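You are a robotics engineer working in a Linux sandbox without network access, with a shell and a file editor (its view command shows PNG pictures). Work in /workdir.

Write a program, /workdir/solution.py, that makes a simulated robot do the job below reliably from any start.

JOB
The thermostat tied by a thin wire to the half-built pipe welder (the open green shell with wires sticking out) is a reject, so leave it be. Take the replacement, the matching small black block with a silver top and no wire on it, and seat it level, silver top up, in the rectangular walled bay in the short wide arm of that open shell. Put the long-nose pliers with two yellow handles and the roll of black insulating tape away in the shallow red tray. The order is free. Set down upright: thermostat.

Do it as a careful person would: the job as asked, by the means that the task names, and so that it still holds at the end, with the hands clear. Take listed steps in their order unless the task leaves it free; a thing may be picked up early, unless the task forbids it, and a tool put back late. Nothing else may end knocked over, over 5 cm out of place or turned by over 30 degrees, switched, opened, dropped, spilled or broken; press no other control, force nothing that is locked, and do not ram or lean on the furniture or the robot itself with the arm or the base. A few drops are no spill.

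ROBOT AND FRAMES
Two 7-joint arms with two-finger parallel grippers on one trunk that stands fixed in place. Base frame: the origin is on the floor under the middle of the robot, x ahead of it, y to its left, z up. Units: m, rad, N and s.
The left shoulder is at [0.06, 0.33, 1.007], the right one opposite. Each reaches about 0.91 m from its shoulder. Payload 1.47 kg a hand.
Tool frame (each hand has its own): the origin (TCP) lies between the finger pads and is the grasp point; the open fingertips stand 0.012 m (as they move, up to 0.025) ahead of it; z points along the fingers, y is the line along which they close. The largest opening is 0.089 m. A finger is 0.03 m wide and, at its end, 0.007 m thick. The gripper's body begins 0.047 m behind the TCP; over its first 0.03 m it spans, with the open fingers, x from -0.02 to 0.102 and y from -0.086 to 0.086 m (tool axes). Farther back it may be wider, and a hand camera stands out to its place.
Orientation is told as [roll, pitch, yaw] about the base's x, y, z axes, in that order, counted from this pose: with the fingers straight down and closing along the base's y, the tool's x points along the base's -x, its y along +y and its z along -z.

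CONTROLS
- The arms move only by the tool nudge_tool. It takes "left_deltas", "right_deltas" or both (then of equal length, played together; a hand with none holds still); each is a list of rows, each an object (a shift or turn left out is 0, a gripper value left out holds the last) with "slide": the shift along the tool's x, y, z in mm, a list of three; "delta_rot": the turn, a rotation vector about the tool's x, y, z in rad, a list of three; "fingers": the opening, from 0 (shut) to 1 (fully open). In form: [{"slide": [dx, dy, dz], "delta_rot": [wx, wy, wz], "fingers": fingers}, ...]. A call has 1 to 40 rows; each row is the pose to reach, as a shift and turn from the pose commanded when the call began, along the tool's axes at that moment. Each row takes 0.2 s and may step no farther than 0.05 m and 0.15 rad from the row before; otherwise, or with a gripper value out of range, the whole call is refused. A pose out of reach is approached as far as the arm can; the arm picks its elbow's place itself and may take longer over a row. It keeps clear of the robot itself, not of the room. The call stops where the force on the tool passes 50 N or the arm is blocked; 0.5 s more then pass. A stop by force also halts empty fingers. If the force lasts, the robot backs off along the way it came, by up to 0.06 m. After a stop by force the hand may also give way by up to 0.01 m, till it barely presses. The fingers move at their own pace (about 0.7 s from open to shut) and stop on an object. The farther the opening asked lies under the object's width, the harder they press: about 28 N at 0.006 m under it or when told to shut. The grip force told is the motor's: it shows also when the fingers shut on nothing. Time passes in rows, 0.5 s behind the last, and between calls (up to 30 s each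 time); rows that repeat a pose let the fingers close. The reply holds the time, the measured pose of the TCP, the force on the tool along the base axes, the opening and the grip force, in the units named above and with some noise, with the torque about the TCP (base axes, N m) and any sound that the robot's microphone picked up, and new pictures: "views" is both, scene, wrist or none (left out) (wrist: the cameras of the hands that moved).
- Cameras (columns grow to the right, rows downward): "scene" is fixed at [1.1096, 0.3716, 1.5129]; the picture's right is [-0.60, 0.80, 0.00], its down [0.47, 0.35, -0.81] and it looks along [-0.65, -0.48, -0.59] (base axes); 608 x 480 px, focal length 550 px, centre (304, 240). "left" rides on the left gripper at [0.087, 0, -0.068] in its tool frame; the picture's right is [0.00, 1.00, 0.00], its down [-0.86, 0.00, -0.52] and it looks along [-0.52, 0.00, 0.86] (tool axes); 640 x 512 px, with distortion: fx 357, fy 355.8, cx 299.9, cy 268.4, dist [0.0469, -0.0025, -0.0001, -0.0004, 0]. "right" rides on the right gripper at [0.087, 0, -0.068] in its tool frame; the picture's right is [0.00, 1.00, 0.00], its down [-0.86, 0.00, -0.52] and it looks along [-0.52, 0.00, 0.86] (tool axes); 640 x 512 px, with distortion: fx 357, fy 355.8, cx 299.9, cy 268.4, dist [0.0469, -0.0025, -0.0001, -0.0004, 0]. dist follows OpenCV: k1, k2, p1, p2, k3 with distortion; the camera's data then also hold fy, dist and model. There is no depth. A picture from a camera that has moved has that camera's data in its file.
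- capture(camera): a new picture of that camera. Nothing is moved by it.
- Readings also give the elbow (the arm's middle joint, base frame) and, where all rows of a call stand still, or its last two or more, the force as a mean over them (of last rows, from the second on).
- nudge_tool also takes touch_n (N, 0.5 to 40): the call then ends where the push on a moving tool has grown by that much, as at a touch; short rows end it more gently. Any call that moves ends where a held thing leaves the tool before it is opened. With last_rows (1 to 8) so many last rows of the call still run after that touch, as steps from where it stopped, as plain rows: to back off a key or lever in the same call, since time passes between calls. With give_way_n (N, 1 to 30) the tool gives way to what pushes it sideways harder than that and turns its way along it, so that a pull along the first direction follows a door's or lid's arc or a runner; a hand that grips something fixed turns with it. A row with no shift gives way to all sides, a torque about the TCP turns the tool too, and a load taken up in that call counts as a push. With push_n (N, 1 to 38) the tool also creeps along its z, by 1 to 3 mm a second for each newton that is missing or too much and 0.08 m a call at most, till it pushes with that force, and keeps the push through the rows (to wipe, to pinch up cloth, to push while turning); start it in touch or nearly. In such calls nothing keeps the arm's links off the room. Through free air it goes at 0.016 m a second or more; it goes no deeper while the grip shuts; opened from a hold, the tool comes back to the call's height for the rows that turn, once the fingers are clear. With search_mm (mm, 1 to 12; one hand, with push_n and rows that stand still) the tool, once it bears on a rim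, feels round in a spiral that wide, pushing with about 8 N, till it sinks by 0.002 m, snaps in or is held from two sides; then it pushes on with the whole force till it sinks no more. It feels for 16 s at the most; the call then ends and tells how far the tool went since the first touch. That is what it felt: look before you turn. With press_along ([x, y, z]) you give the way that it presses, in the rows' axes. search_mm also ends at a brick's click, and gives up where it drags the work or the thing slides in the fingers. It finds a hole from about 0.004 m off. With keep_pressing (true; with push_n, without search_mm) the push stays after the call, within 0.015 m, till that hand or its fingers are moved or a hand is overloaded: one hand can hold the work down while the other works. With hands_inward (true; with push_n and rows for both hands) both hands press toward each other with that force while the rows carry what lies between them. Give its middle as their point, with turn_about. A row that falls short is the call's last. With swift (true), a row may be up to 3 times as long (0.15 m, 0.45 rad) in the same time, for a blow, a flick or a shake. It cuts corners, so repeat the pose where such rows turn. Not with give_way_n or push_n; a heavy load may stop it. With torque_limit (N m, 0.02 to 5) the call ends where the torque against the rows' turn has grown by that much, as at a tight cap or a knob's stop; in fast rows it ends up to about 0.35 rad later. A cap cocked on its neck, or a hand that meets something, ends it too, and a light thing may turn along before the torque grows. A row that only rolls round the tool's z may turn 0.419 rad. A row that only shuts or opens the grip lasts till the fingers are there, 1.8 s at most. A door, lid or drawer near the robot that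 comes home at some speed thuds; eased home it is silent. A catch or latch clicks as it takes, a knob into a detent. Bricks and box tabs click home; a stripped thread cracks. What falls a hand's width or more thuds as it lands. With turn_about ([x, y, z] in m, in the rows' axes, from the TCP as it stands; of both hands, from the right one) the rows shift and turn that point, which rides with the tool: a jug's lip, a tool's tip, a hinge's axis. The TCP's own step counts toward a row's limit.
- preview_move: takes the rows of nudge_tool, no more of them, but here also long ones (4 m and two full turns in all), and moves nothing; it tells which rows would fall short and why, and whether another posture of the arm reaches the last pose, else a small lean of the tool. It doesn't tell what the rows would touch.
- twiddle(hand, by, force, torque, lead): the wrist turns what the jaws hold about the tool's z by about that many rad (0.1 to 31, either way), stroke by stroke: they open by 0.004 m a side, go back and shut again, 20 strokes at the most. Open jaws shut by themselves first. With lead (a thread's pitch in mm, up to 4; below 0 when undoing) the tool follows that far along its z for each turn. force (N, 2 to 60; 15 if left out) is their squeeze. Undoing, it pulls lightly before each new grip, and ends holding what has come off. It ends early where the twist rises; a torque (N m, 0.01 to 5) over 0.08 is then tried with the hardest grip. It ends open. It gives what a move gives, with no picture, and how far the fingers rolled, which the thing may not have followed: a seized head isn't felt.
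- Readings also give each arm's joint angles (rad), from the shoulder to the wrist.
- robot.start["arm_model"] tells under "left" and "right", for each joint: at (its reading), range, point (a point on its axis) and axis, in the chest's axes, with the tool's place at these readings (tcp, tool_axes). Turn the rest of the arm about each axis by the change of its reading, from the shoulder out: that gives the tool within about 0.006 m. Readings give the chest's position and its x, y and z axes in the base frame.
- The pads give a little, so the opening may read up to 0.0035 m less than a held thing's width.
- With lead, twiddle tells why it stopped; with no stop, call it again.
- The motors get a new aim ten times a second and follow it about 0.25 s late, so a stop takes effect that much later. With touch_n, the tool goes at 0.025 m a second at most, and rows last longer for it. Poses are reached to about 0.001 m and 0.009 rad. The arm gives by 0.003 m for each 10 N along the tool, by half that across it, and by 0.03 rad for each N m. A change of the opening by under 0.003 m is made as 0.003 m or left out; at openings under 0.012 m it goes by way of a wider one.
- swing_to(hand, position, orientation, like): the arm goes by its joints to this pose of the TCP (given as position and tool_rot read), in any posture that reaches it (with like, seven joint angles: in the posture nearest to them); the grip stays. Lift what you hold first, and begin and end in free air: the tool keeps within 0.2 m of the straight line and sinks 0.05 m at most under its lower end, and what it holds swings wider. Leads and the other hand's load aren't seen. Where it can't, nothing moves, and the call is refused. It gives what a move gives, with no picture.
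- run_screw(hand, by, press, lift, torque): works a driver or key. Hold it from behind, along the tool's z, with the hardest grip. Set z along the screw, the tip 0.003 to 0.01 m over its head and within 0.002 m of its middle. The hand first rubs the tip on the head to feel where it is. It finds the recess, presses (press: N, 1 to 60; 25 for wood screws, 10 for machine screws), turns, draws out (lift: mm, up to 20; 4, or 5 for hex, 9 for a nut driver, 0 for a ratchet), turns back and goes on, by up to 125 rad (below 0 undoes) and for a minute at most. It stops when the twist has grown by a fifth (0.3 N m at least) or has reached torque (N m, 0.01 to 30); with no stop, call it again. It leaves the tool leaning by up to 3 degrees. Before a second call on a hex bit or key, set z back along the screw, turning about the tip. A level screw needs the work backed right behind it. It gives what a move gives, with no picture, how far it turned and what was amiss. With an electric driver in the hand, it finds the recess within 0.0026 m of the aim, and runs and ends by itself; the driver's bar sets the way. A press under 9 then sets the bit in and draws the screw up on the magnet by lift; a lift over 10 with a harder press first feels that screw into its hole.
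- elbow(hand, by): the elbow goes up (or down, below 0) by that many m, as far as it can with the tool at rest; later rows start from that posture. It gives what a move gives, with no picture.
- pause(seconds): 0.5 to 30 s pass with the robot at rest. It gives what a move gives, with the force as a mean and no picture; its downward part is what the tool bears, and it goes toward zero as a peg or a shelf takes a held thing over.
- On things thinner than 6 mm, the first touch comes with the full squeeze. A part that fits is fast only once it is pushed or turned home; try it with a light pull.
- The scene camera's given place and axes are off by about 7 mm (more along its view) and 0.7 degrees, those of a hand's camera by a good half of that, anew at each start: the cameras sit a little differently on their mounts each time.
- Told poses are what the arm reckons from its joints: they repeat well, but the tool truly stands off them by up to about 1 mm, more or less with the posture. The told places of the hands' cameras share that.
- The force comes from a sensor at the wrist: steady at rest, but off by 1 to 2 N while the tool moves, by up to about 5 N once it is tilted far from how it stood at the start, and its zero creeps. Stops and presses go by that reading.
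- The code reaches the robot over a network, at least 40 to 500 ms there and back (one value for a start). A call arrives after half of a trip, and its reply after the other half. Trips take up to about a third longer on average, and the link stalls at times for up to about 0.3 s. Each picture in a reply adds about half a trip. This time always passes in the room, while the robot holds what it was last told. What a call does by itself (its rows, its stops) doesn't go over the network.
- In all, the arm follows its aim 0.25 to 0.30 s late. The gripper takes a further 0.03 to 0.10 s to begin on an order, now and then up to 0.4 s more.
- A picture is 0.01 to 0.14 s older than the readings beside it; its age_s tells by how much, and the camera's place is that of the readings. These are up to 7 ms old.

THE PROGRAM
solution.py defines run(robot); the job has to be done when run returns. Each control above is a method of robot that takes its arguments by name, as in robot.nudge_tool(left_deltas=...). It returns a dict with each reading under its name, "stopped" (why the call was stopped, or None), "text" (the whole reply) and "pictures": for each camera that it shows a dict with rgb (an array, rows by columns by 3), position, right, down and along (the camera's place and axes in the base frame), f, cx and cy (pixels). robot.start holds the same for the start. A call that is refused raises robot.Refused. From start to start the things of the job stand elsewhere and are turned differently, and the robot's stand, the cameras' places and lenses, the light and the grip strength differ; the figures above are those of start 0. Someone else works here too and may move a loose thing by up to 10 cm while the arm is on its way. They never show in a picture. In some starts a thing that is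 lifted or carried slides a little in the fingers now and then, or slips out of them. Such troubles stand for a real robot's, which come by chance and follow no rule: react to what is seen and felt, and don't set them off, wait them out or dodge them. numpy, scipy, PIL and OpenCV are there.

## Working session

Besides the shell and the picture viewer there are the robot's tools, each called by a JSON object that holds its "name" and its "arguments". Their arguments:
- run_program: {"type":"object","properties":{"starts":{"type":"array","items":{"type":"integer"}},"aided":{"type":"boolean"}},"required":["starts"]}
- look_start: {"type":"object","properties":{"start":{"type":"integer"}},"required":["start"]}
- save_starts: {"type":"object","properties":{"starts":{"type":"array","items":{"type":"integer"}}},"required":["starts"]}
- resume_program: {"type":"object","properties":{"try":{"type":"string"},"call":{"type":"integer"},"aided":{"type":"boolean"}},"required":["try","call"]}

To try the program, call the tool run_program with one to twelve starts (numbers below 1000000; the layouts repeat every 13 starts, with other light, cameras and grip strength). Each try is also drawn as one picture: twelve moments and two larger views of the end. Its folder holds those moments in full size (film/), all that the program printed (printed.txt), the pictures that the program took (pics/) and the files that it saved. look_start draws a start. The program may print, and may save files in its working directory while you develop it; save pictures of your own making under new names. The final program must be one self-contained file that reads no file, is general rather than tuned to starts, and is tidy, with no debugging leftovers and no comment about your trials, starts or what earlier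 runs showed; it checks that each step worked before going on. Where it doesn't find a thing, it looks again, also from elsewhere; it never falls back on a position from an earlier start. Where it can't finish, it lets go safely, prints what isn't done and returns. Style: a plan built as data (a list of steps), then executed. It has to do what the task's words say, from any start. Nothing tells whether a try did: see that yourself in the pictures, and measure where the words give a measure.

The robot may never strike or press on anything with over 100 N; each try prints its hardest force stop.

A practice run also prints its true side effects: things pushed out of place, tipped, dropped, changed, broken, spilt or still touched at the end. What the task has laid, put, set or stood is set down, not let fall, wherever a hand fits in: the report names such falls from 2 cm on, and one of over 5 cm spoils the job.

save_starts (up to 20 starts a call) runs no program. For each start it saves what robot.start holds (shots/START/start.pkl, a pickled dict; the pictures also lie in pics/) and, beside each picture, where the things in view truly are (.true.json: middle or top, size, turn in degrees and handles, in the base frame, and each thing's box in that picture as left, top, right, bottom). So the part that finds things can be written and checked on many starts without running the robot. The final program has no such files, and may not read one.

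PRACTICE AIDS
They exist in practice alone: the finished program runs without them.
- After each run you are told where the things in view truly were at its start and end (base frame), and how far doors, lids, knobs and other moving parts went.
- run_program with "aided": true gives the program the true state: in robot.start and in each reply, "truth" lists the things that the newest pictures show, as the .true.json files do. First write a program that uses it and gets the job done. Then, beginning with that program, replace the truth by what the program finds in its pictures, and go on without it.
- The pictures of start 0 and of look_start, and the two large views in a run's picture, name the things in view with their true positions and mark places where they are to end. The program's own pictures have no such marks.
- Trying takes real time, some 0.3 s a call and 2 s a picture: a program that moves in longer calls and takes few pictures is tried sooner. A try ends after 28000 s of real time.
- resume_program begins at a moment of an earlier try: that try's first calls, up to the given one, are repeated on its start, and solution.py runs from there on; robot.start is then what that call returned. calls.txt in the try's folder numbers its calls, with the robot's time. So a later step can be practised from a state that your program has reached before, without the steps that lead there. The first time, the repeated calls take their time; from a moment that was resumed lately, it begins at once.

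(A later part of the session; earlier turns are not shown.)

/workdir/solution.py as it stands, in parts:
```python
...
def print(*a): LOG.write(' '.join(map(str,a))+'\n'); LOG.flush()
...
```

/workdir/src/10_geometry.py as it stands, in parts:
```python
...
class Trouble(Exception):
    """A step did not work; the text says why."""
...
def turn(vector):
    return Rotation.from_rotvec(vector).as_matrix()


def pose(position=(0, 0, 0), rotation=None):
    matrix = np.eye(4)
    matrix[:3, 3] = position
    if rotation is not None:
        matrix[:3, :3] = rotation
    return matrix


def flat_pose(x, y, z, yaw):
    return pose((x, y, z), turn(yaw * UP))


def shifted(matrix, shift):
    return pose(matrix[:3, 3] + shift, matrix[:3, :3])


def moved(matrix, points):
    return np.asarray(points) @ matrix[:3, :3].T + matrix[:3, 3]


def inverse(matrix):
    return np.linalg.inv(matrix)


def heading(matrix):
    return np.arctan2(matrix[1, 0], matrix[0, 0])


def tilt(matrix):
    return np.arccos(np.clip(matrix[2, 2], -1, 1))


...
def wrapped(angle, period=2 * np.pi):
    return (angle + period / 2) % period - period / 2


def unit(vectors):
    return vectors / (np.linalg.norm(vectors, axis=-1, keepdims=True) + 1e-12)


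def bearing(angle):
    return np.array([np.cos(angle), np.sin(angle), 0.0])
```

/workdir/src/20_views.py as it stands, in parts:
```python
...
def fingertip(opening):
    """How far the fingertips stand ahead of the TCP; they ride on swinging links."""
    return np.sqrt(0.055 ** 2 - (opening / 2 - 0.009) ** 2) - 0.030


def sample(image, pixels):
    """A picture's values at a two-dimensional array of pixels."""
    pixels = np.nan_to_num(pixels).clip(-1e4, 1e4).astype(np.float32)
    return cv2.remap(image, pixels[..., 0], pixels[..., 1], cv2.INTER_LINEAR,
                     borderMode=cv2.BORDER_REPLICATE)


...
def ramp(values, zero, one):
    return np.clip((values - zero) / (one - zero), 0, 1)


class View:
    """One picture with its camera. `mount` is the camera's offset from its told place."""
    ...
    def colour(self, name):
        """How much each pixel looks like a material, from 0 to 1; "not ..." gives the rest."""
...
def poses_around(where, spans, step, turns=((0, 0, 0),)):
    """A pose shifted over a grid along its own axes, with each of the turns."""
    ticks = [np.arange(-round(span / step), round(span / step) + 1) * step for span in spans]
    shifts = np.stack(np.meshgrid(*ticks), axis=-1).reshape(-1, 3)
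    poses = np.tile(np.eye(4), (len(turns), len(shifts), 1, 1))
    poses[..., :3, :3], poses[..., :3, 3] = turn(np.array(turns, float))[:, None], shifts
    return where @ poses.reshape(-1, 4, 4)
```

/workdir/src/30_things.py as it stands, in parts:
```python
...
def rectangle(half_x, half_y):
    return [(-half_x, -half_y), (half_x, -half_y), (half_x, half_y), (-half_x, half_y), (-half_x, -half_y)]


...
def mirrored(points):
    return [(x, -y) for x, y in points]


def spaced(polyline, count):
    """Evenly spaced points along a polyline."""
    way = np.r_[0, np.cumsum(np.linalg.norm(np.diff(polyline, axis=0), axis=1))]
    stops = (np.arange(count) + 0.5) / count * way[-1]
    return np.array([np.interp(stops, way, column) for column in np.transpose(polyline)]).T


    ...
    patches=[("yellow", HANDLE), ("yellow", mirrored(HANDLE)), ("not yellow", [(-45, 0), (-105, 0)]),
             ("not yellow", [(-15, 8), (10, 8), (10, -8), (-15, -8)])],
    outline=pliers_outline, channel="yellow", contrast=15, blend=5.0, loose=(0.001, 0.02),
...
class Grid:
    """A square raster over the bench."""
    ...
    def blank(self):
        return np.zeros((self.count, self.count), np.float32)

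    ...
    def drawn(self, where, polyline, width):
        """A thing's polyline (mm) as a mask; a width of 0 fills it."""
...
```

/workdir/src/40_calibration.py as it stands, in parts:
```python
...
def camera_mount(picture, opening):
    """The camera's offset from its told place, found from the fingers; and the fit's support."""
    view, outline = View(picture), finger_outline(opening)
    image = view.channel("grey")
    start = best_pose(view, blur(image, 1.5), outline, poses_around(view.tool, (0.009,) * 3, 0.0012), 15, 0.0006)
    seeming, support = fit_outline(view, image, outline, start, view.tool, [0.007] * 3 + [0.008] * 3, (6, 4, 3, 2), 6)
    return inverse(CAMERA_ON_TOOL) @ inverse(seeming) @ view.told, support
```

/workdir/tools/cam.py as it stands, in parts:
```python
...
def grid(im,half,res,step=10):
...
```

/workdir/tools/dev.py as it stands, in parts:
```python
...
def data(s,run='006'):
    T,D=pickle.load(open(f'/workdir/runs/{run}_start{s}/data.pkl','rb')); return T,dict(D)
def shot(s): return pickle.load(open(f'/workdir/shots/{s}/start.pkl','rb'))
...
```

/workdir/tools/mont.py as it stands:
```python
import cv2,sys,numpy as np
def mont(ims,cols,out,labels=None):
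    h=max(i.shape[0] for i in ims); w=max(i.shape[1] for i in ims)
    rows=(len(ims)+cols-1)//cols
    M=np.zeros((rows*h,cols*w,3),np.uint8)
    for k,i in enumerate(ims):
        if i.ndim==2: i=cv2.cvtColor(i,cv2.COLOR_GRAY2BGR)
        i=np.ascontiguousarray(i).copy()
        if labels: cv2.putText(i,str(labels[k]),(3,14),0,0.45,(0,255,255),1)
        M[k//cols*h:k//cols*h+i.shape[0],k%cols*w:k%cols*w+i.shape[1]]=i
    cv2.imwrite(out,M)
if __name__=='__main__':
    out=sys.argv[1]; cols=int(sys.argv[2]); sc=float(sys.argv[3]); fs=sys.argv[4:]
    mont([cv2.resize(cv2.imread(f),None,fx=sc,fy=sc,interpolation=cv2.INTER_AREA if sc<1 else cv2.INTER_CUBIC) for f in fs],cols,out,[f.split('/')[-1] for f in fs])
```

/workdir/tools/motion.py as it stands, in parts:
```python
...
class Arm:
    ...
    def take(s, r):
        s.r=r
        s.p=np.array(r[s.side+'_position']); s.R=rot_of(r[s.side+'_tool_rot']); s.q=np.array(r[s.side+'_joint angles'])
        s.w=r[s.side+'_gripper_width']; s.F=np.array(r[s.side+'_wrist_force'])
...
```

View /workdir/view/a.png

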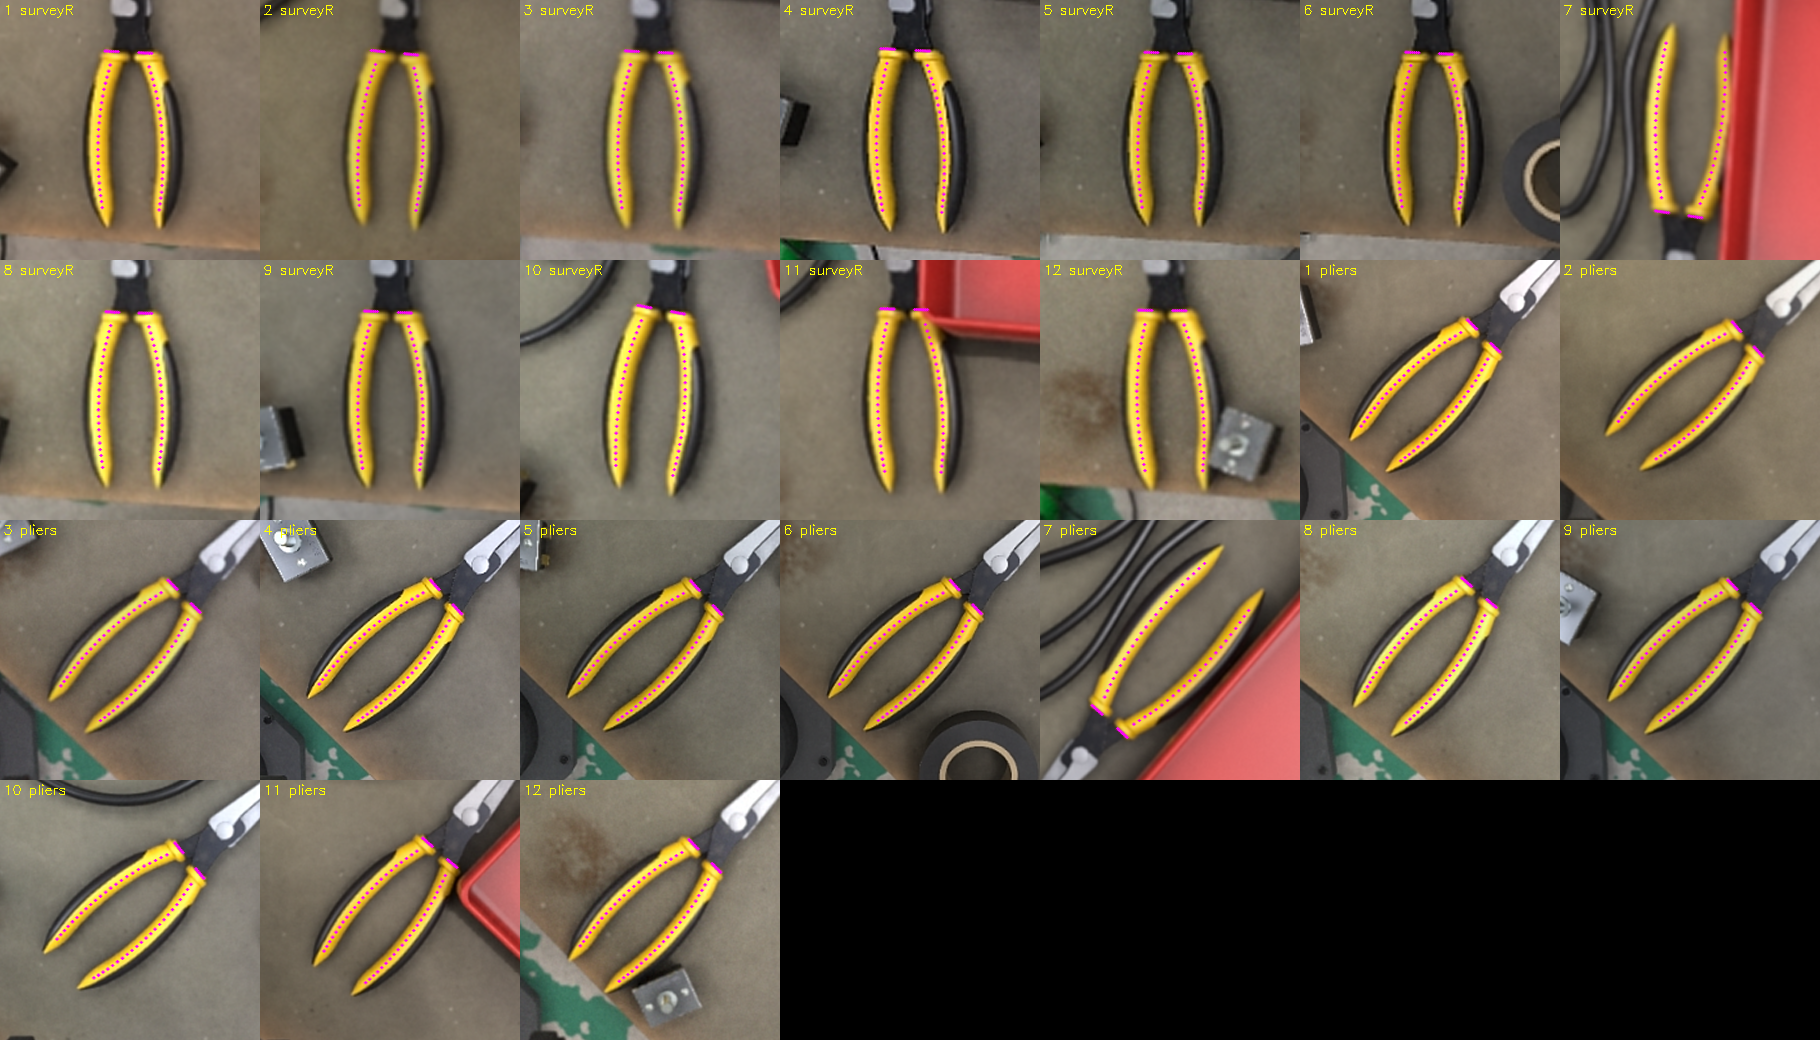

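```bash
cd /workdir; python3 - <<'E'
s=open('src/30_things.py').read()
s=s.replace('''("not yellow", [(-15, 8), (10, 8), (10, -8), (-15, -8)])],''','''("not yellow", [(-15, 8), (10, 8), (10, -8), (-15, -8)]), ("steel", [(0, 0), (35, 0)])],''')
open('src/30_things.py','w').write(s)
E
python3 tools/t1.py pl | cut -c1-120 | grep -E "==|bad 0"; python3 tools/t1.py ta | cut -c1-120; cp view/a.png view/b.png; python3 tools/t1.py tr | cut -c1-120; python3 tools/mont.py view/c.png 1 0.8 view/b.png view/a.png
```

```text
surveyR 1 GOOD 0.99 1.00 [-1.9 -0.2 -0.2 -0.1] 0.79 0.77 [ 2.3 -0.6 -0.2 -0.4] | bad 0.86 0.67 (0.52 -0.09)
surveyR 2 GOOD 0.99 1.00 [-1.7  3.4 -0.2 -0.4] | bad 0.82 0.67 (0.50 -0.08)
surveyR 3 GOOD 0.99 1.00 [-2.8  0.1 -0.2 -0.5] 0.81 1.00 [-2.6  0.1 -0.2 -0.6] | bad 0.83 0.78 (0.53 -0.09)
surveyR 4 GOOD 0.98 0.97 [1.4 3.5 0.1 0.4] | bad 0.91 0.67 (0.58 -0.04) 0.79 0.67 (0.58 -0.04)
surveyR 5 GOOD 0.99 1.00 [ 0.4  0.7 -0.2 -0.1] 0.81 0.97 [ 0.6  0.5 -0.1 -0.3] | bad 0.83 0.67 (0.48 -0.09)
surveyR 6 GOOD 0.99 1.00 [ 0.7  1.1 -0.1 -0.4] 0.89 1.00 [ 0.7  1.2 -0.1 -0.4] | bad 0.80 0.65 (0.48 -0.09)
surveyR 8 GOOD 0.98 1.00 [ 0.3  0.3 -0.2  0. ] 0.80 0.77 [ 4.2 -0.5 -0.3 -0.7] | bad 0.83 0.67 (0.52 -0.14)
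surveyR 9 GOOD 0.99 1.00 [ 1.1  3.  -0.1  0. ] 0.82 0.82 [ 3.4  2.4 -0.2 -0.7] | bad 0.86 0.67 (0.53 -0.09)
surveyR 12 GOOD 0.99 1.00 [-0.   1.5 -0.1  0.2] 0.82 0.77 [ 4.3  1.5 -0.1 -0. ] | bad 0.90 0.65 (0.57 -0.05)
== surveyR [-0.25  1.63 -0.14 -0.  ] [1.23 1.38 0.08 0.3 ] 5.8s
== pliers [-0.47 -0.28 -0.6   0.07] [0.78 1.18 0.23 0.19] 3.6s
surveyR 1 GOOD 0.92 1.00 [-1.  -0.4 -3.   0. ] | bad
surveyR 3 GOOD 0.96 1.00 [-3.5 -0.5 -0.3  0. ] | bad
surveyR 4 GOOD 0.95 1.00 [1.  0.8 0.4 0. ] | bad
surveyR 5 GOOD 0.77 1.00 [ 0.2 -0.1  0.1  0. ] | bad
surveyR 6 GOOD 0.66 0.95 [0.4 1.1 0.4 0. ] | bad
surveyR 7 GOOD 0.96 1.00 [-0.6 -0.4 -0.   0. ] | bad
surveyR 8 GOOD 0.95 1.00 [ 0.  -0.2 -0.9  0. ] | bad
surveyR 9 GOOD 0.97 1.00 [0.6 1.4 0.3 0. ] | bad
surveyR 10 GOOD 0.95 1.00 [-1.2  2.3  0.1  0. ] | bad
surveyR 11 GOOD 0.52 0.60 [ 3.  -1.9 -1.6  0. ] | bad 0.51 0.15 (0.45 -0.09) 0.54 0.02 (0.89 -0.56)
surveyR 12 GOOD 0.94 1.00 [-0.8  1.  -0.2  0. ] | bad
== surveyR [-0.18  0.27 -0.44  0.  ] [1.54 1.11 1.   0.  ] 3.9s
tape 1 GOOD 0.96 1.00 [-1.7 -0.4 -4.3  0. ] | bad
tape 2 GOOD 0.95 1.00 [-0.2  2.2  0.5  0. ] | bad
tape 3 GOOD 0.96 1.00 [-1.8 -1.5 -0.7  0. ] | bad
tape 4 GOOD 0.94 1.00 [ 0.6 -0.8 -2.2  0. ] | bad
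tape 5 GOOD 0.93 1.00 [-0.6 -0.6 -3.7  0. ] | bad
tape 6 GOOD 0.95 1.00 [ 0.7  0.7 -4.4  0. ] | bad
tape 7 GOOD 0.94 1.00 [ 0.1 -0.7 -0.   0. ] | bad
tape 8 GOOD 0.94 1.00 [-0.3 -0.5 -1.1  0. ] | bad
tape 9 GOOD 0.96 1.00 [1.  1.  0.5 0. ] | bad
tape 10 GOOD 0.94 1.00 [-1.4  0.9 -0.1  0. ] | bad
tape 11 GOOD 0.66 1.00 [ 0.6 -0.1 -0.9  0. ] | bad
tape 12 GOOD 0.94 1.00 [-0.5 -0.4 -1.3  0. ] | bad
== tape [-0.29 -0.02 -1.47  0.  ] [0.92 0.98 1.71 0.  ] 2.2s
tray 1 GOOD 0.74 1.00 [-2.1 -3.2 -2.7  0. ] | bad
tray 4 GOOD 0.96 1.00 [-1.1 -0.3  0.7  0. ] | bad
tray 5 GOOD 0.95 1.00 [-0.8 -0.9  0.2  0. ] | bad
tray 6 GOOD 0.66 0.92 [-0.7  1.   0.4  0. ] | bad
tray 7 GOOD 0.96 1.00 [-2.  -1.1  0.3  0. ] | bad
tray 8 GOOD 0.52 0.63 [-1.3 -1.  -0.5  0. ] | bad
tray 9 GOOD 0.93 1.00 [-0.9  0.4  0.5  0. ] | bad
tray 10 GOOD 0.91 1.00 [-2.2  0.5  0.5  0. ] | bad
tray 12 GOOD 0.83 1.00 [-1.2  0.4  0.1  0. ] | bad
== tray [-1.36 -0.46 -0.06  0.  ] [0.55 1.18 0.99 0.  ] 1.2s
surveyR 1 GOOD 0.99 0.99 [ 0.   0.1 -1.3  0.8] | bad
surveyR 2 GOOD 0.97 1.00 [-1.9  1.8  7.1 -0.5] | bad
surveyR 3 GOOD 1.00 1.00 [-3.7 -0.1  0.1 -1.1] | bad
surveyR 4 GOOD 0.78 0.97 [ 4.2  3.5 -2.4 -0.3] 0.65 0.87 [ 4.9  3.4 -2.3 -0.4] | bad 0.65 0.27 (0.80 -0.13)
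surveyR 5 GOOD 1.00 1.00 [-0.9  1.3  0.5 -0.6] | bad
surveyR 6 GOOD 1.00 0.93 [ 2.8  1.1 -2.5  0.5] | bad
surveyR 7 GOOD 1.00 1.00 [-1.9 -1.5  4.9  0.3] | bad
surveyR 8 GOOD 0.99 0.98 [ 0.8 -0.6  4.7  0.6] | bad
surveyR 9 GOOD 0.99 0.88 [ 2.7  0.6 -3.5 -0.4] | bad
surveyR 10 GOOD 0.76 0.84 [-1.   2.2  3.5  0.2] 0.63 0.88 [-0.9  1.3  5.6 -0.1] | bad 0.63 0.21 (0.84 -0.16)
surveyR 11 GOOD 0.81 1.00 [ 3.   2.1 -1.   0.7] 0.67 0.96 [ 2.9  2.1 -1.3  0.7] 0.64 0.11 [ -5.3 -11.4  -1.4  29.3] | ba
surveyR 12 GOOD 0.85 0.88 [-2.3  0.1  2.9 -0.1] | bad 0.70 0.63 (0.85 -0.17) 0.68 0.12 (0.81 -0.21)
== surveyR [0.16 0.87 1.09 0.01] [2.41 1.33 3.29 0.57] 5.2s
tray 1 GOOD 1.00 0.99 [-1.7 -1.4  1.9 -0. ] | bad
tray 2 GOOD 0.99 0.99 [-0.1  2.2  4.  -0.3] | bad
tray 3 GOOD 0.99 0.98 [-2.6 -2.3  2.4 -0.7] | bad
tray 4 GOOD 0.97 1.00 [ 0.1 -0.4  3.5 -0.6] | bad
tray 5 GOOD 0.98 0.99 [-0.3 -0.9  3.2 -0.5] | bad
tray 6 GOOD 1.00 1.00 [-0.1  0.3  3.2  0.1] | bad
tray 7 GOOD 1.00 0.96 [-0.3 -1.2  2.2 -0. ] | bad
tray 8 GOOD 1.00 0.99 [-0.  -1.2  3.8  0.4] | bad
tray 9 GOOD 0.98 0.98 [ 0.8 -0.2  4.3 -0. ] | bad
tray 10 GOOD 0.99 0.99 [-0.8  0.   4.1  0.1] | bad
tray 11 GOOD 0.99 0.99 [-0.1 -0.3  3.3  0.4] | bad
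tray 12 GOOD 0.99 0.93 [-1.7 -0.2  2.  -0.2] | bad
== tray [-0.56 -0.46  3.17 -0.12] [0.92 1.07 0.8  0.34] 3.2s
```

View /workdir/view/c.png

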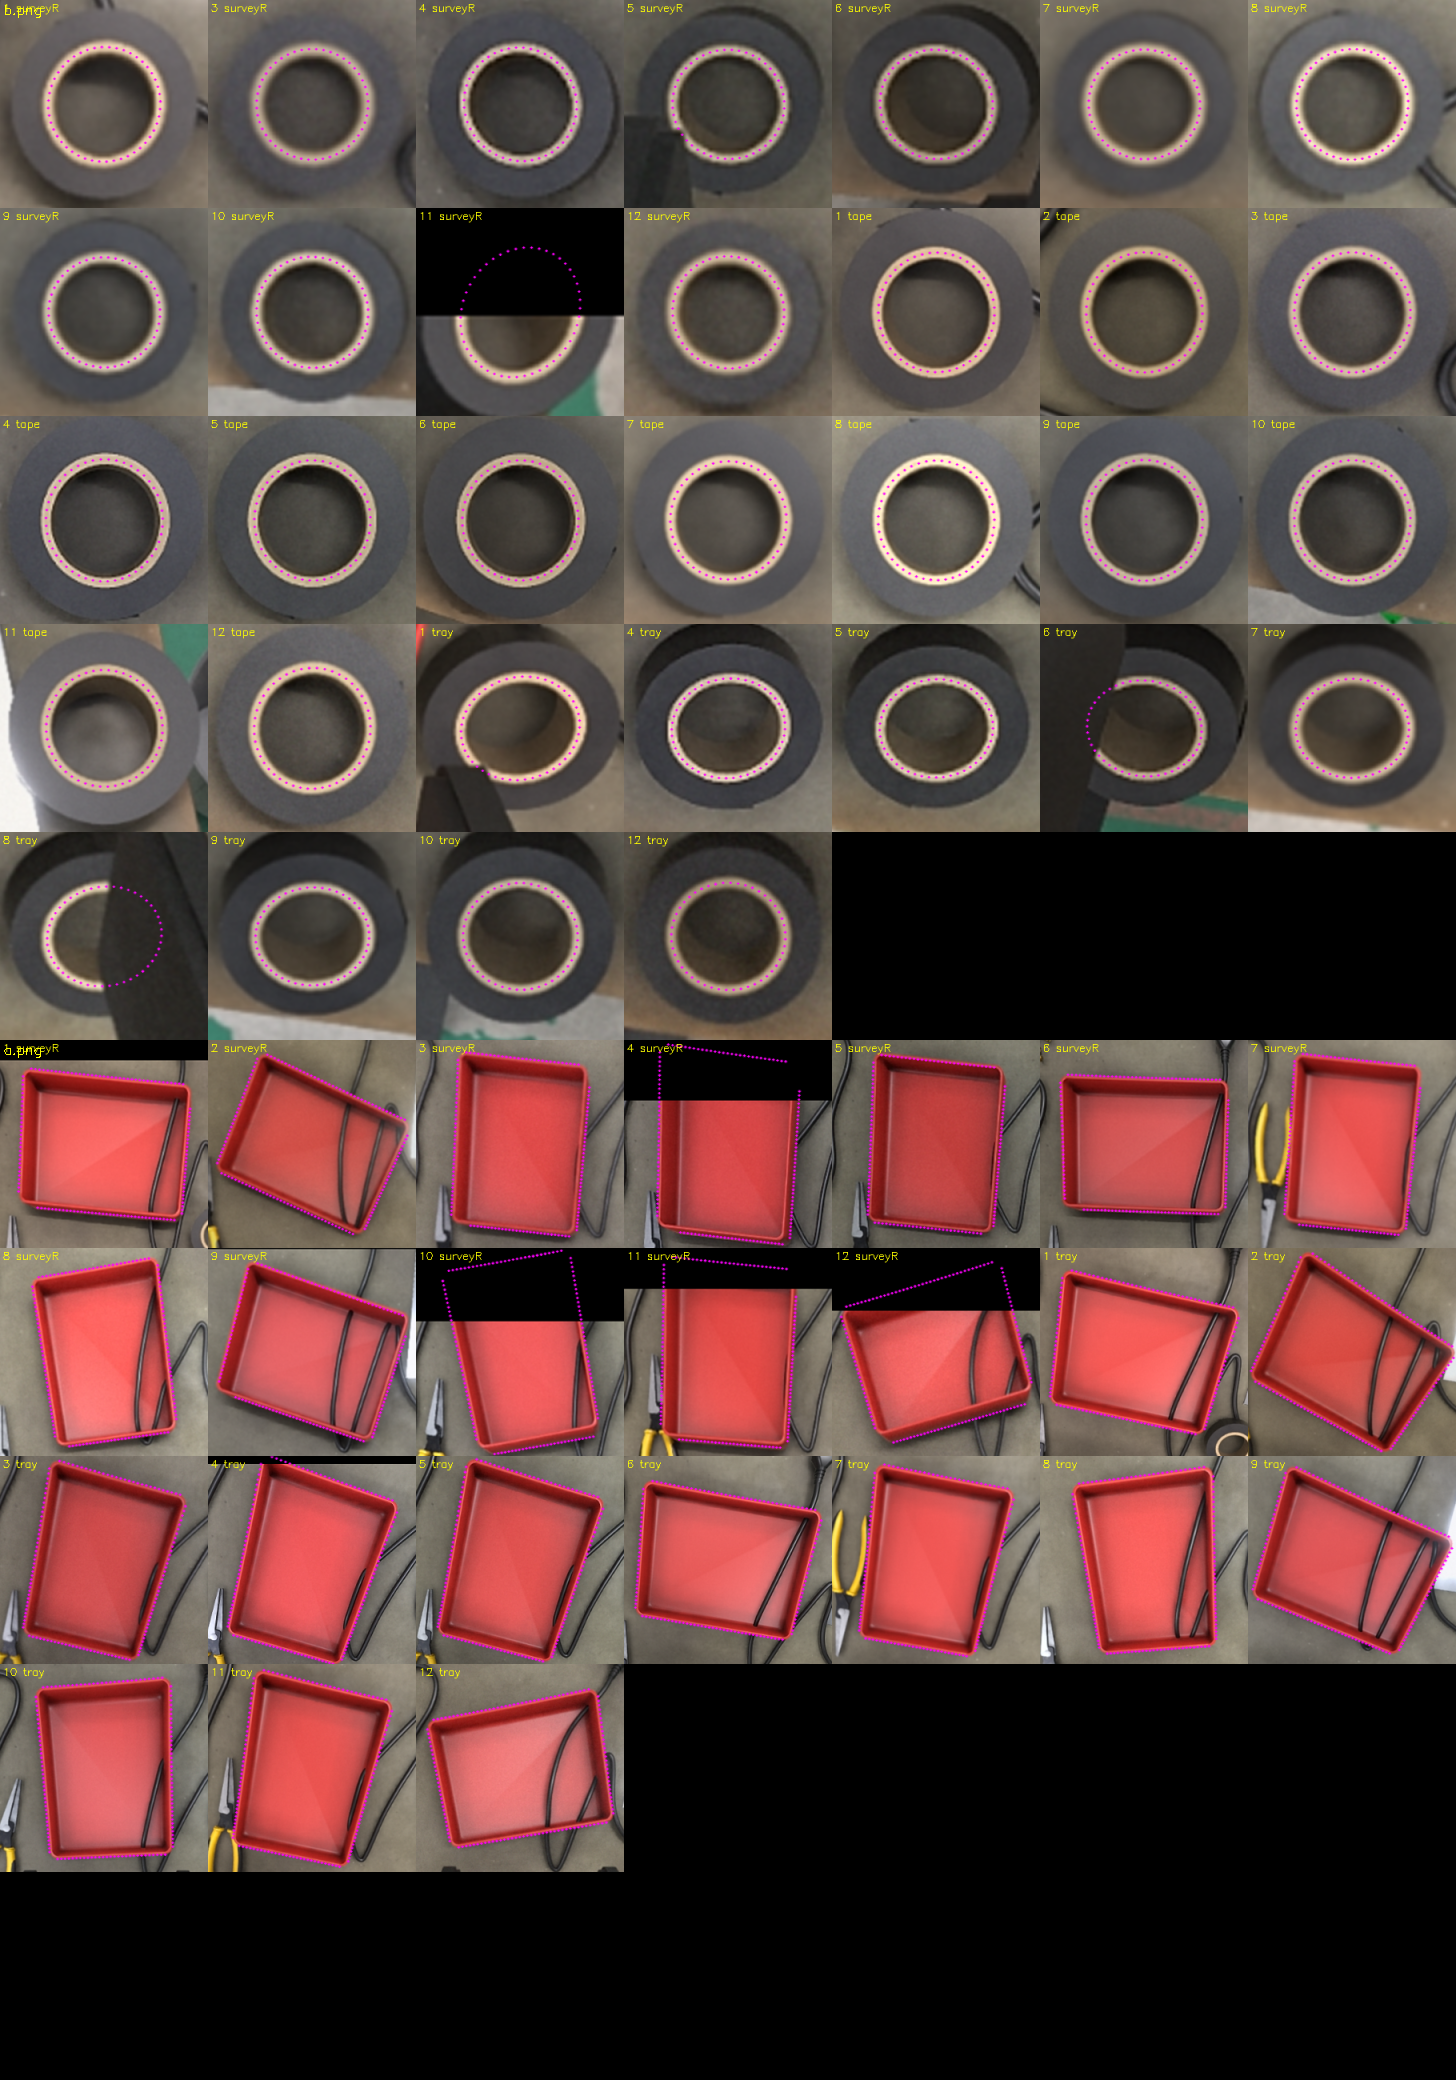

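```bash
cd /workdir; python3 - <<'E'
import sys; sys.path.insert(0,'tools')
from dev import *
r=shot(3); print([k for k in r.keys()]); 
for k,v in r['arm_model']['right'].items() if isinstance(r['arm_model']['right'],dict) else enumerate(r['arm_model']['right']): print(k,v)
print({tuple(np.round(shot(s)['chest position'],3)) for s in range(20)})
print([np.round(shot(s)['left_position'],2).tolist() for s in range(0,20,3)],[np.round(shot(s)['right_position'],2).tolist() for s in range(0,20,3)])
X=[]
for s in range(1,13):
    T,D=data(s)
    for tag,r in D.items():
        for c in r['pictures']:
            if c=='scene' or tag=='start': continue
            R=Rotation.from_euler('xyz',r[c+'_tool_rot']).as_matrix()@np.diag([-1,1,-1]); p=np.array(r[c+'_position']); sh=np.array([.06,.33 if c=='left' else -.33,1.007])
            d=R.T@(sh-(p-.247*R[:,2])); rad=np.hypot(*d[:2])-.076; st=np.hypot(rad,d[2]); q=r[c+'_joint angles']
            ang=np.arctan2(rad,-d[2]); el=np.arccos(np.clip((st**2+.351**2-.298**2)/(2*st*.351),-1,1))
            X.append((s,tag,st,ang-el,q[5],q[4],q[6],np.arctan2(d[1],d[0]),r[c+'_elbow'][2]))
X.sort(key=lambda x:x[4])
for x in X[:14]+X[14::12]: print(x[0],x[1],np.array(x[2:]))
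E
```

```text
['stopped', 'text', 'time', 'left_position', 'left_tool_rot', 'left_wrist_force', 'left_wrist_torque', 'left_gripper_width', 'left_gripper_force', 'left_joint angles', 'left_elbow', 'right_position', 'right_tool_rot', 'right_wrist_force', 'right_wrist_torque', 'right_gripper_width', 'right_gripper_force', 'right_joint angles', 'right_elbow', 'chest position', 'chest axes', 'pictures', 'arm_model']
at [1.31196, -0.71611, -0.747, 2.17538, -0.46164, 1.53973, -2.4213]
range [[-3.05433, 3.05433], [-2.02458, 2.05949], [-3.05433, 3.05433], [-0.05236, 3.15905], [-3.05433, 3.05433], [-1.65806, 3.10669], [-3.05433, 3.05433]]
point [[0.06, -0.33, 0.0], [0.06, -0.33, 0.0], [0.0108, -0.5159, 0.221], [0.0527, -0.497, 0.2463], [0.3349, -0.2962, 0.3045], [0.3349, -0.2962, 0.3045], [0.3919, -0.2462, 0.2074]]
axis [[0.0, 0.0, 1.0], [-0.9667, 0.256, 0.0], [-0.168, -0.6346, 0.7544], [-0.5781, 0.6833, 0.446], [0.7524, 0.6579, -0.0326], [-0.6582, 0.7528, 0.001], [-0.0018, -0.0003, -1.0]]
slides [False, False, False, False, False, False, False]
tcp [0.3916, -0.2463, 0.0576]
tool_axes [[-1.0, 0.0018, 0.0018], [0.0018, 1.0, -0.0003], [-0.0018, -0.0003, -1.0]]
{(np.float64(0.0), np.float64(-0.0), np.float64(1.007))}
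[[0.39, 0.05, 1.07], [0.38, 0.11, 1.14], [0.43, 0.18, 1.06], [0.44, 0.16, 1.04], [0.38, 0.09, 1.14], [0.37, 0.12, 1.12], [0.38, 0.1, 1.11]] [[0.37, -0.28, 1.14], [0.39, -0.25, 1.06], [0.4, -0.23, 1.1], [0.35, -0.17, 1.11], [0.35, -0.17, 1.09], [0.35, -0.17, 1.14], [0.4, -0.24, 1.07]]
6 reject [ 0.39  0.8   0.58  0.02 -0.02  3.14  1.3 ]
2 reject [ 0.39  0.8   0.58  0.    0.   -3.14  1.3 ]
5 reject [ 0.39  0.81  0.59  0.02 -0.02  3.14  1.3 ]
11 tape [ 0.59  0.76  0.61  0.56 -0.3  -3.14  1.17]
1 reject [ 0.44  0.84  0.63  0.17 -0.12  3.14  1.28]
3 reject [ 0.44  0.85  0.63  0.15 -0.1  -3.14  1.28]
8 reject [ 0.44  0.85  0.63  0.07 -0.04 -3.14  1.28]
7 reject [ 0.45  0.86  0.64  0.14 -0.1  -3.14  1.28]
2 thermostat [ 0.39  0.86  0.65  0.24 -0.78  2.53  1.3 ]
6 thermostat [ 0.39  0.86  0.66  0.24 -0.77  2.54  1.3 ]
7 tape [ 0.38  0.88  0.66 -0.12  0.08 -3.14  1.3 ]
8 tape [ 0.39  0.89  0.67 -0.03  0.02 -3.14  1.3 ]
9 tape [ 0.38  0.89  0.67 -0.1   0.08  3.14  1.3 ]
3 tape [ 0.4   0.9   0.68 -0.    0.    3.14  1.3 ]
5 thermostat [ 0.43  0.89  0.68  0.21 -0.74  2.55  1.29]
9 shell [ 0.39  0.93  0.72  0.2  -0.86  2.43  1.3 ]
4 shell [ 0.43  0.97  0.77  0.28 -0.9   2.44  1.29]
2 pliers [ 0.46  1.02  0.83  0.34 -0.69 -2.68  1.29]
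7 surveyL [ 0.46  1.12  0.9  -0.02  0.02 -3.14  1.3 ]
5 surveyR [ 0.48  1.12  0.91 -0.12  0.09  3.14  1.3 ]
2 thermostat_hover [ 0.49  1.16  0.94 -0.03 -1.06  2.05  1.26]
9 shell_hover [ 0.48  1.21  1.03  0.34 -1.32  2.05  1.27]
8 thermostat_hover [ 0.59  1.36  1.14  0.07  0.37 -2.74  1.19]
```

```bash
cd /workdir; cat > src/50_hand.py <<'E'


# ---------------------------------------------------------------- moving a hand

FINGERS_DOWN = np.diag([1.0, -1.0, -1.0])
WRIST_BACK, WRIST_OFFSET, LONGEST_STRETCH = 0.247, 0.076, 0.638
SAFE_HEIGHT = BENCH + 0.11                  # an empty hand travels with its TCP this high or higher
SIGHT = np.array([-np.sin(0.3), 0, np.cos(0.3)])        # a ray of the hand camera well clear of the fingers


def tool_rotation(facing, lean=0.0):
    """Fingers down with the camera on the `facing` side, then swung toward that side by `lean`."""
    return turn(facing * UP) @ FINGERS_DOWN @ turn((0, lean, 0))


def facing_and_lean(rotation):
    """Splits a tool's turn into the side its camera is on and a tilt about a level axis."""
    axis = np.cross(-UP, rotation[:, 2])
    lean = unit(axis) * np.arctan2(np.linalg.norm(axis), -rotation[2, 2])
    return heading(turn(-lean) @ rotation), lean


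class Hand:
    def __init__(self, robot, side):
        self.robot, self.side, self.sign = robot, side, 1 if side == "left" else -1
        self.shoulder = np.array([0.06, 0.33 * self.sign, 1.007])
        self.rest = pose((0.40, 0.45 * self.sign, 1.08), tool_rotation(0.0))
        self.mount, self.mount_support, self.bench_rgb = np.eye(4), 0.0, None
        self.read(robot.start)

    def read(self, reply):
        rotation = Rotation.from_euler("xyz", reply[f"{self.side}_tool_rot"]).as_matrix() @ np.diag([-1, 1, -1])
        self.tool = pose(reply[f"{self.side}_position"], rotation)
        self.opening = reply[f"{self.side}_gripper_width"]
        self.roll = self.sign * reply[f"{self.side}_joint angles"][6]
        self.reply = reply

    def azimuth(self, point):
        return np.arctan2(point[1] - self.shoulder[1], point[0] - self.shoulder[0])

    def strain(self, tools):
        """The cost of reaching these tool poses: infinite past the arm's length or the wrist's stop."""
        back = np.einsum("...ji,...j->...i", tools[..., :3, :3], self.shoulder - tools[..., :3, 3])
        stretch = np.hypot(back[..., 2] + WRIST_BACK, np.hypot(back[..., 0], back[..., 1]) - WRIST_OFFSET)
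        roll = np.abs(np.arctan2(back[..., 1], -back[..., 0]))
        cost = 2 * ramp(stretch, 0.60, LONGEST_STRETCH) + 0.1 * roll ** 2
        return np.where((stretch < LONGEST_STRETCH) & (roll < 2.35), cost, np.inf)

    def between(self, start, goal, shares, roll=0.0):
        """Poses on the way from start to goal, turning the way round that the wrist allows."""
        ends = []
        for tool, near in ((start, roll), (goal, 0.0)):
            facing, lean = facing_and_lean(tool[:3, :3])
            middle = self.azimuth(tool[:3, 3]) + near
            ends.append(np.r_[tool[:3, 3], middle + wrapped(facing - middle), lean])
        return np.array([pose(point[:3], turn(point[4:]) @ tool_rotation(point[3]))
                         for point in ends[0] + np.outer(shares, ends[1] - ends[0])])

    def rows(self, start, goal, pace, roll):
        """Poses of evenly spaced rows, at most `pace` apart and turning no faster than fits that."""
        probe = self.between(start, goal, (0, 0.01), roll)
        step = inverse(probe[0]) @ probe[1]
        angle = Rotation.from_matrix(step[:3, :3]).magnitude()
        count = int(100 * max(np.linalg.norm(step[:3, 3]) / pace, angle / min(0.13, 0.02 + 4 * pace))) + 1
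        return list(self.between(start, goal, np.arange(1, count + 1) / count, roll))

    def move(self, *goals, pace=0.04, opening=None, touch=None, picture=False):
        """Go through the goals in straight lines. With `touch` (N), gives whether it met something."""
        path = self.rows(self.tool, goals[0], pace, self.roll)
        for start, goal in zip(goals, goals[1:]):
            path += self.rows(start, goal, pace, 0.0)
        path += path[-1:] if picture else []
        for first in range(0, len(path), 40):
            steps = inverse(self.tool) @ np.array(path[first:first + 40])
            rows = [{"slide": (step[:3, 3] / MM).tolist(),
                     "delta_rot": Rotation.from_matrix(step[:3, :3]).as_rotvec().tolist()} for step in steps]
            if opening is not None:
                rows[0]["fingers"] = min(opening / FULL_OPENING, 1.0)
            options = {"touch_n": touch} if touch else {}
            if picture and first + 40 >= len(path):
                options["views"] = "wrist"
            self.read(self.robot.nudge_tool(**{f"{self.side}_deltas": rows}, **options))
            if self.reply["stopped"]:
                if touch and "force" in self.reply["stopped"]:
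                    return True
                raise Trouble(f"the {self.side} arm {self.reply['stopped']}")
        if np.linalg.norm(self.tool[:3, 3] - goals[-1][:3, 3]) > 0.006:
            raise Trouble(f"the {self.side} arm did not get there")
        return False

    def grip(self, opening):
        rows = [{"fingers": min(opening / FULL_OPENING, 1.0)}]
        self.read(self.robot.nudge_tool(**{f"{self.side}_deltas": rows}))

    def raised(self, tool):
        return shifted(tool, max(0.0, SAFE_HEIGHT - tool[2, 3]) * UP)

    def travel(self, goal, **options):
        """Take the empty hand up, across and down to a pose."""
        over = goal.copy()
        over[2, 3] = max(goal[2, 3], min(SAFE_HEIGHT, self.tool[2, 3]))
        goals = [over, goal] if over[2, 3] > goal[2, 3] else [goal]
        if self.tool[2, 3] < SAFE_HEIGHT - 0.03:
            self.move(shifted(self.tool, (SAFE_HEIGHT - 0.025 - self.tool[2, 3]) * UP), pace=0.015)
        self.move(*goals, **options)

    def view(self):
        """What the hand's camera shows now; the fingers in it tell where the camera sits."""
        picture = self.reply["pictures"].get(self.side) or self.robot.capture(camera=self.side)["pictures"][self.side]
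        if self.mount_support < 0.75:
            mount, support = camera_mount(picture, self.opening)
            if support > max(0.55, self.mount_support):
                self.mount, self.mount_support = mount, support
        view = View(picture, self.mount, self.opening, self.bench_rgb)
        self.bench_rgb = view.bench_rgb
        return view

    def look(self, target, distance, swing=0.0, lean=0.28):
        """Look at a point from about that far, as steeply from above as the arm allows."""
        for farther, more in ((farther, more) for farther in (0, 0.08, 0.2) for more in np.arange(0, 0.6, 0.06)):
            rotation = tool_rotation(self.azimuth(target) + swing, lean + more)
            tool = pose(target - rotation @ (CAMERA_ON_TOOL[:3, 3] + (distance + farther) * SIGHT), rotation)
            if self.strain(tool) < 1.0:
                self.travel(tool, opening=0.036, picture=True)
                return self.view()
        raise Trouble(f"the {self.side} hand cannot look that far")
E
cat > src/60_planning.py <<'E'


# ---------------------------------------------------------------- choosing grasps and places

HOVER = 0.05                                # a grasp or place must be in reach this much higher, too
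SMALLEST_GAP, EASY_GAP = 0.0012, 0.008
RELEASE = 0.005                             # how much wider than a thing the fingers open to leave it


def gripper_points(opening):
    """Points on the fingers, their links and the gripper's body, in the tool frame."""
    tip, half = fingertip(opening) / MM, opening / 2 / MM
    points = [(x, half + y, tip - z) for x in (-16, -8, 0, 8, 16) for y, z in ((0, 0), (7, 0), (14, 9), (14, 24))]
    points += [(x, half + y, tip - z) for x in (-14, 14) for y, z in ((14, 40), (28, 55), (44, 73))]
    points += [(-20, 0, -47), (-20, 45, -47), (102, 20, -47)]
    return np.vstack([points, np.multiply(points, (1, -1, 1))]) * MM


def placed(poses, points):
    """The points as they lie at each of the poses."""
    return points @ np.swapaxes(poses[..., :3, :3], -1, -2) + poses[..., None, :3, 3]


def tightness(gaps):
    return np.where(gaps < SMALLEST_GAP, np.inf, 10 * ramp(gaps, EASY_GAP, 0) ** 2)


@dataclass(eq=False)
class Grasp:
    tool: np.ndarray        # the tool's pose in the thing's frame
    width: float            # of the thing there
    squeezed: float         # the opening while it is held
    opening: float          # the opening to come down with
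    cost: float
    firm: bool = True       # else only good for drawing the thing along the bench


def grasp(x, facing, lean, low, middle, width, squeezed, play, cost, firm=True):
    """A grasp (mm) with the fingers' lowest corner at `low` and the pads centred on (x, 0, middle)."""
    sine, cosine, rise = abs(np.sin(lean)), np.cos(lean), middle - low
    rear = -16 * cosine - rise * sine / cosine
    front = min(-16 * cosine + rise * cosine / max(sine, 1e-6), 16 * cosine - (rise - 32 * sine) * sine / cosine)
    tips = ((x, 0, low + 16 * sine) - np.sign(lean) * (rear + front) / 2 * bearing(facing)) * MM
    rotation = tool_rotation(facing, lean)
    return Grasp(pose(tips - fingertip(squeezed * MM) * rotation[:, 2], rotation), width * MM, squeezed * MM,
                 (width + 2 * play) * MM, cost + 5 * lean ** 2 + 4 / play, firm)


GRASPS = {
    THERMOSTAT: [grasp(0, 0, 0, low, 15.5, 22.8, 22.8, play, cost)
                 for low, cost in ((11, 0), (13.5, 4)) for play in (3, 7)],
    TAPE: [grasp(0, 0, lean, low, (low + 19) / 2, 62, 62, play, cost)
           for lean in np.arange(0, 1.0, 0.11) for low, cost in ((3, 0), (8.5, 0.5)) for play in (3.5, 8)],
    PLIERS: [grasp(x, facing, lean, 1.5, 6, 48, 32, play, cost + 8 * lean ** 2)
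             for x, cost in ((-62, 0), (-72, 0.5), (-52, 0.5), (-82, 2)) for facing in (0, np.pi)
             for lean in (-0.12, 0, 0.12, 0.24, 0.36, 0.48) for play in (3, 7)]
    + [grasp(x, facing, lean, 1.5, 5, 18.5, 18.5, play, 2, firm=False)
       for x in (-2, 4) for facing in (0, np.pi) for lean in (-0.12, 0, 0.15, 0.3) for play in (2.5, 5)]}
BODIES = {kind: np.c_[spaced(edge, 48), np.zeros(48)] * MM for kind, edge in (
    (THERMOSTAT, rectangle(16.5, 11.3)), (TAPE, arc(31)),
    (PLIERS, PLIERS_SIDE[:-2] + [(60, 7), (60, -7)] + mirrored(PLIERS_SIDE[:-2])[::-1] + PLIERS_SIDE[:1]))}


def alike(kind, where):
    """All poses in which the thing lies just as it does at `where`."""
    yaws = np.arange(0, 2 * np.pi - 1e-6, kind.period or np.pi / 12)
    return where[..., None, :, :] @ np.array([flat_pose(0, 0, 0, yaw) for yaw in yaws])


class Surroundings:
    """What a thing on its way has to keep clear of: the other known things, and what pictures show."""

    def __init__(self, known, kind, views):
        self.grid, self.solids = Grid(known[kind][:3, 3], 0.45, MM), []
        own, shell = self.grid.blank(), self.grid.blank()
        for other, where in known.items():
            for polyline, width, height in other.solids:
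                top = shifted(where, height * MM * where[:3, 2])
                mask = np.maximum(self.grid.drawn(where, polyline, width), self.grid.drawn(top, polyline, width))
                if other is kind:
                    own += mask
                else:
                    self.solids.append(self.layer(mask, moved(top, flat(polyline))[:, 2].max()))
                    shell += mask * (other is SHELL)
        free, clutter, welders = (self.grid.blank() for _ in range(3))
        for view in views:
            pixels = view.pixels(self.grid.points(BENCH + 0.004))
            clear = sample(view.clear, pixels) > 0.99
            bare = sample(np.maximum(view.colour("bench"), view.colour("red")), pixels) > 0.4
            free, clutter = np.where(clear, bare, free), np.where(clear, ~bare, clutter)
            pixels = view.pixels(self.grid.points(BENCH + 0.03))
            welders = np.where(sample(view.clear, pixels) > 0.99, sample(view.colour("green"), pixels), welders)
        own = grown(own, 7) > 0
        welders = grown(1 - grown(1 - welders * (grown(shell, 20) == 0), 10), 10)
        self.solids.append(self.layer(welders, BENCH + 0.045))
        self.clutter = [self.layer(grown(1 - grown(1 - clutter * ~own, 1), 1), BENCH + 0.007)]
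        self.unknown = [self.layer(grown(1 - grown(free + own, 2), 2), BENCH)]

    @staticmethod
    def layer(mask, top):
        return cv2.distanceTransform((mask < 0.5).astype(np.uint8), cv2.DIST_L2, 5) * MM, top

    def gaps(self, layers, poses, points):
        """For each pose, how near its points come to those layers."""
        points = placed(poses, points)
        cells = np.round(self.grid.cells(points)).astype(int).clip(0, self.grid.count - 1)
        index = cells[..., 1] * self.grid.count + cells[..., 0]
        return np.min([np.hypot(distance.take(index), np.maximum(points[..., 2] - top, 0)).min(axis=-1)
                       for distance, top in layers], axis=0)

    def cost(self, poses, points):
        return tightness(self.gaps(self.solids, poses, points)) + 2 * ramp(self.gaps(self.clutter, poses, points), 0.003, 0)

    def hand_cost(self, hand, tools, opening):
        """The cost of having the tool at each of these poses."""
        costs = hand.strain(pose(HOVER * UP) @ tools)
        fine = np.isfinite(costs)
        costs[fine] += self.cost(tools[fine], gripper_points(opening))
        return costs


def flat(polyline):
    return np.c_[polyline, np.zeros(len(polyline))] * MM


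def grown(mask, cells):
    return cv2.dilate(mask.astype(np.float32), np.ones((2 * cells + 1,) * 2, np.uint8))


@dataclass(eq=False)
class Transfer:
    hand: Hand
    grasp: Grasp
    start: np.ndarray       # the thing's pose before
    place: np.ndarray       # and after
    cost: float


def best_transfer(hand, room, kind, where, grasps, places, place_costs):
    """The cheapest way to take a thing to one of the places; `place_costs` rates a grasp at them all."""
    starts, best = alike(kind, where), None
    picks = [(option.cost + room.hand_cost(hand, starts @ option.tool, option.opening), option) for option in grasps]
    for costs, option in sorted(picks, key=lambda pick: pick[0].min()):
        if costs.min() >= (best.cost if best else np.inf):
            break
        totals = costs.min() + place_costs(option)
        if len(places) and totals.min() < (best.cost if best else np.inf):
            best = Transfer(hand, option, starts[costs.argmin()], places[totals.argmin()], totals.min())
    return best


class Bay:
    """The thermostat's place in the shell."""
    kind = SHELL
    FLOOR = 0.002

    def offer(self, hand, room, kind, known):
        places = alike(kind, known[SHELL] @ flat_pose(0, 0, self.FLOOR, np.pi / 2))
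        return places, lambda option: hand.strain(pose(HOVER * UP) @ places @ option.tool)

    def way_in(self, place, known):
        """Come down beside the wire that crosses the bay and push it aside, just over the ribs."""
        beside = known[SHELL][:3, :3] @ (-0.018, 0, 0)
        return [shifted(place, beside + 0.0115 * UP), shifted(place, 0.0115 * UP)]

    def holds(self, kind, known):
        inside = inverse(known[SHELL]) @ known[kind]
        return bool(np.all(np.abs(inside[:3, 3] - (0, 0, self.FLOOR)) < (0.0035, 0.005, 0.003))
                    and tilt(inside) < 0.07 and abs(wrapped(heading(inside) - np.pi / 2, np.pi)) < 0.2)


class Tray:
    """Places in the tray: the pliers lie corner to corner, the tape beside their jaws."""
    kind = TRAY
    FLOOR, INSIDE = 0.002, (0.063, 0.083)

    def places(self, room, kind, known):
        if kind is PLIERS:
            yaws = [quarter + side * angle for quarter in (np.pi / 2, -np.pi / 2) for side in (1, -1)
                    for angle in np.radians(np.arange(25, 38, 2))]
            middle, spans, step = pose((0.025, 0, 0)), (0.021, 0.006, 0), 0.0015
        else:
            yaws, middle, spans, step = [0.0], np.eye(4), (0.028, 0.048, 0), 0.002
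        places = poses_around(known[TRAY] @ pose(self.FLOOR * UP), spans, step, np.outer(yaws, UP)) @ middle
        inside = np.abs(placed(inverse(known[TRAY]) @ places, BODIES[kind])[..., :2]) < self.INSIDE
        places = places[inside.all(axis=(1, 2))]
        costs = room.cost(places, BODIES[kind])
        return places[np.isfinite(costs)], costs[np.isfinite(costs)]

    def crowding(self, hand, room, tapes, known):
        """The cost of laying the pliers down afterwards, with the tape at each of these poses."""
        places, costs = self.places(room, PLIERS, known)
        usual = [option for option in GRASPS[PLIERS][:24:2]]
        costs = costs + np.min([option.cost + room.hand_cost(hand, places @ option.tool, option.width + RELEASE)
                                for option in usual], axis=0)
        fingers = flat(spaced(rectangle(16, 41), 24) + (-62, 0))
        best = np.full(len(tapes), np.inf)
        for place, cost in zip(places[np.isfinite(costs)], costs[np.isfinite(costs)]):
            taken = moved(place, np.vstack([BODIES[PLIERS], fingers]))
            gaps = np.linalg.norm(tapes[:, None, :2, 3] - taken[:, :2], axis=-1).min(axis=1) - 0.031
            best = np.minimum(best, cost + tightness(gaps))
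        return best

    def offer(self, hand, room, kind, known):
        places, costs = self.places(room, kind, known)
        if kind is TAPE and not self.contains(PLIERS, known):
            costs = costs + np.minimum(self.crowding(hand, room, places, known), 40)
        order = np.argsort(costs)[:600]
        places = alike(kind, places[order])
        costs = np.repeat(costs[order], places.shape[1])
        places = places.reshape(-1, 4, 4)
        return places, lambda option: costs + room.hand_cost(hand, places @ option.tool, option.width + RELEASE)

    def way_in(self, place, known):
        return [shifted(place, 0.012 * UP)]

    def contains(self, kind, known):
        if kind not in known:
            return False
        points = moved(inverse(known[TRAY]) @ known[kind], flat(kind.solids[0][0]))
        return bool(np.all(np.abs(points[:, :2]) < np.add(self.INSIDE, 0.002)) and points[:, 2].max() < 0.02)

    holds = contains
E
```

```text
(no output)
```

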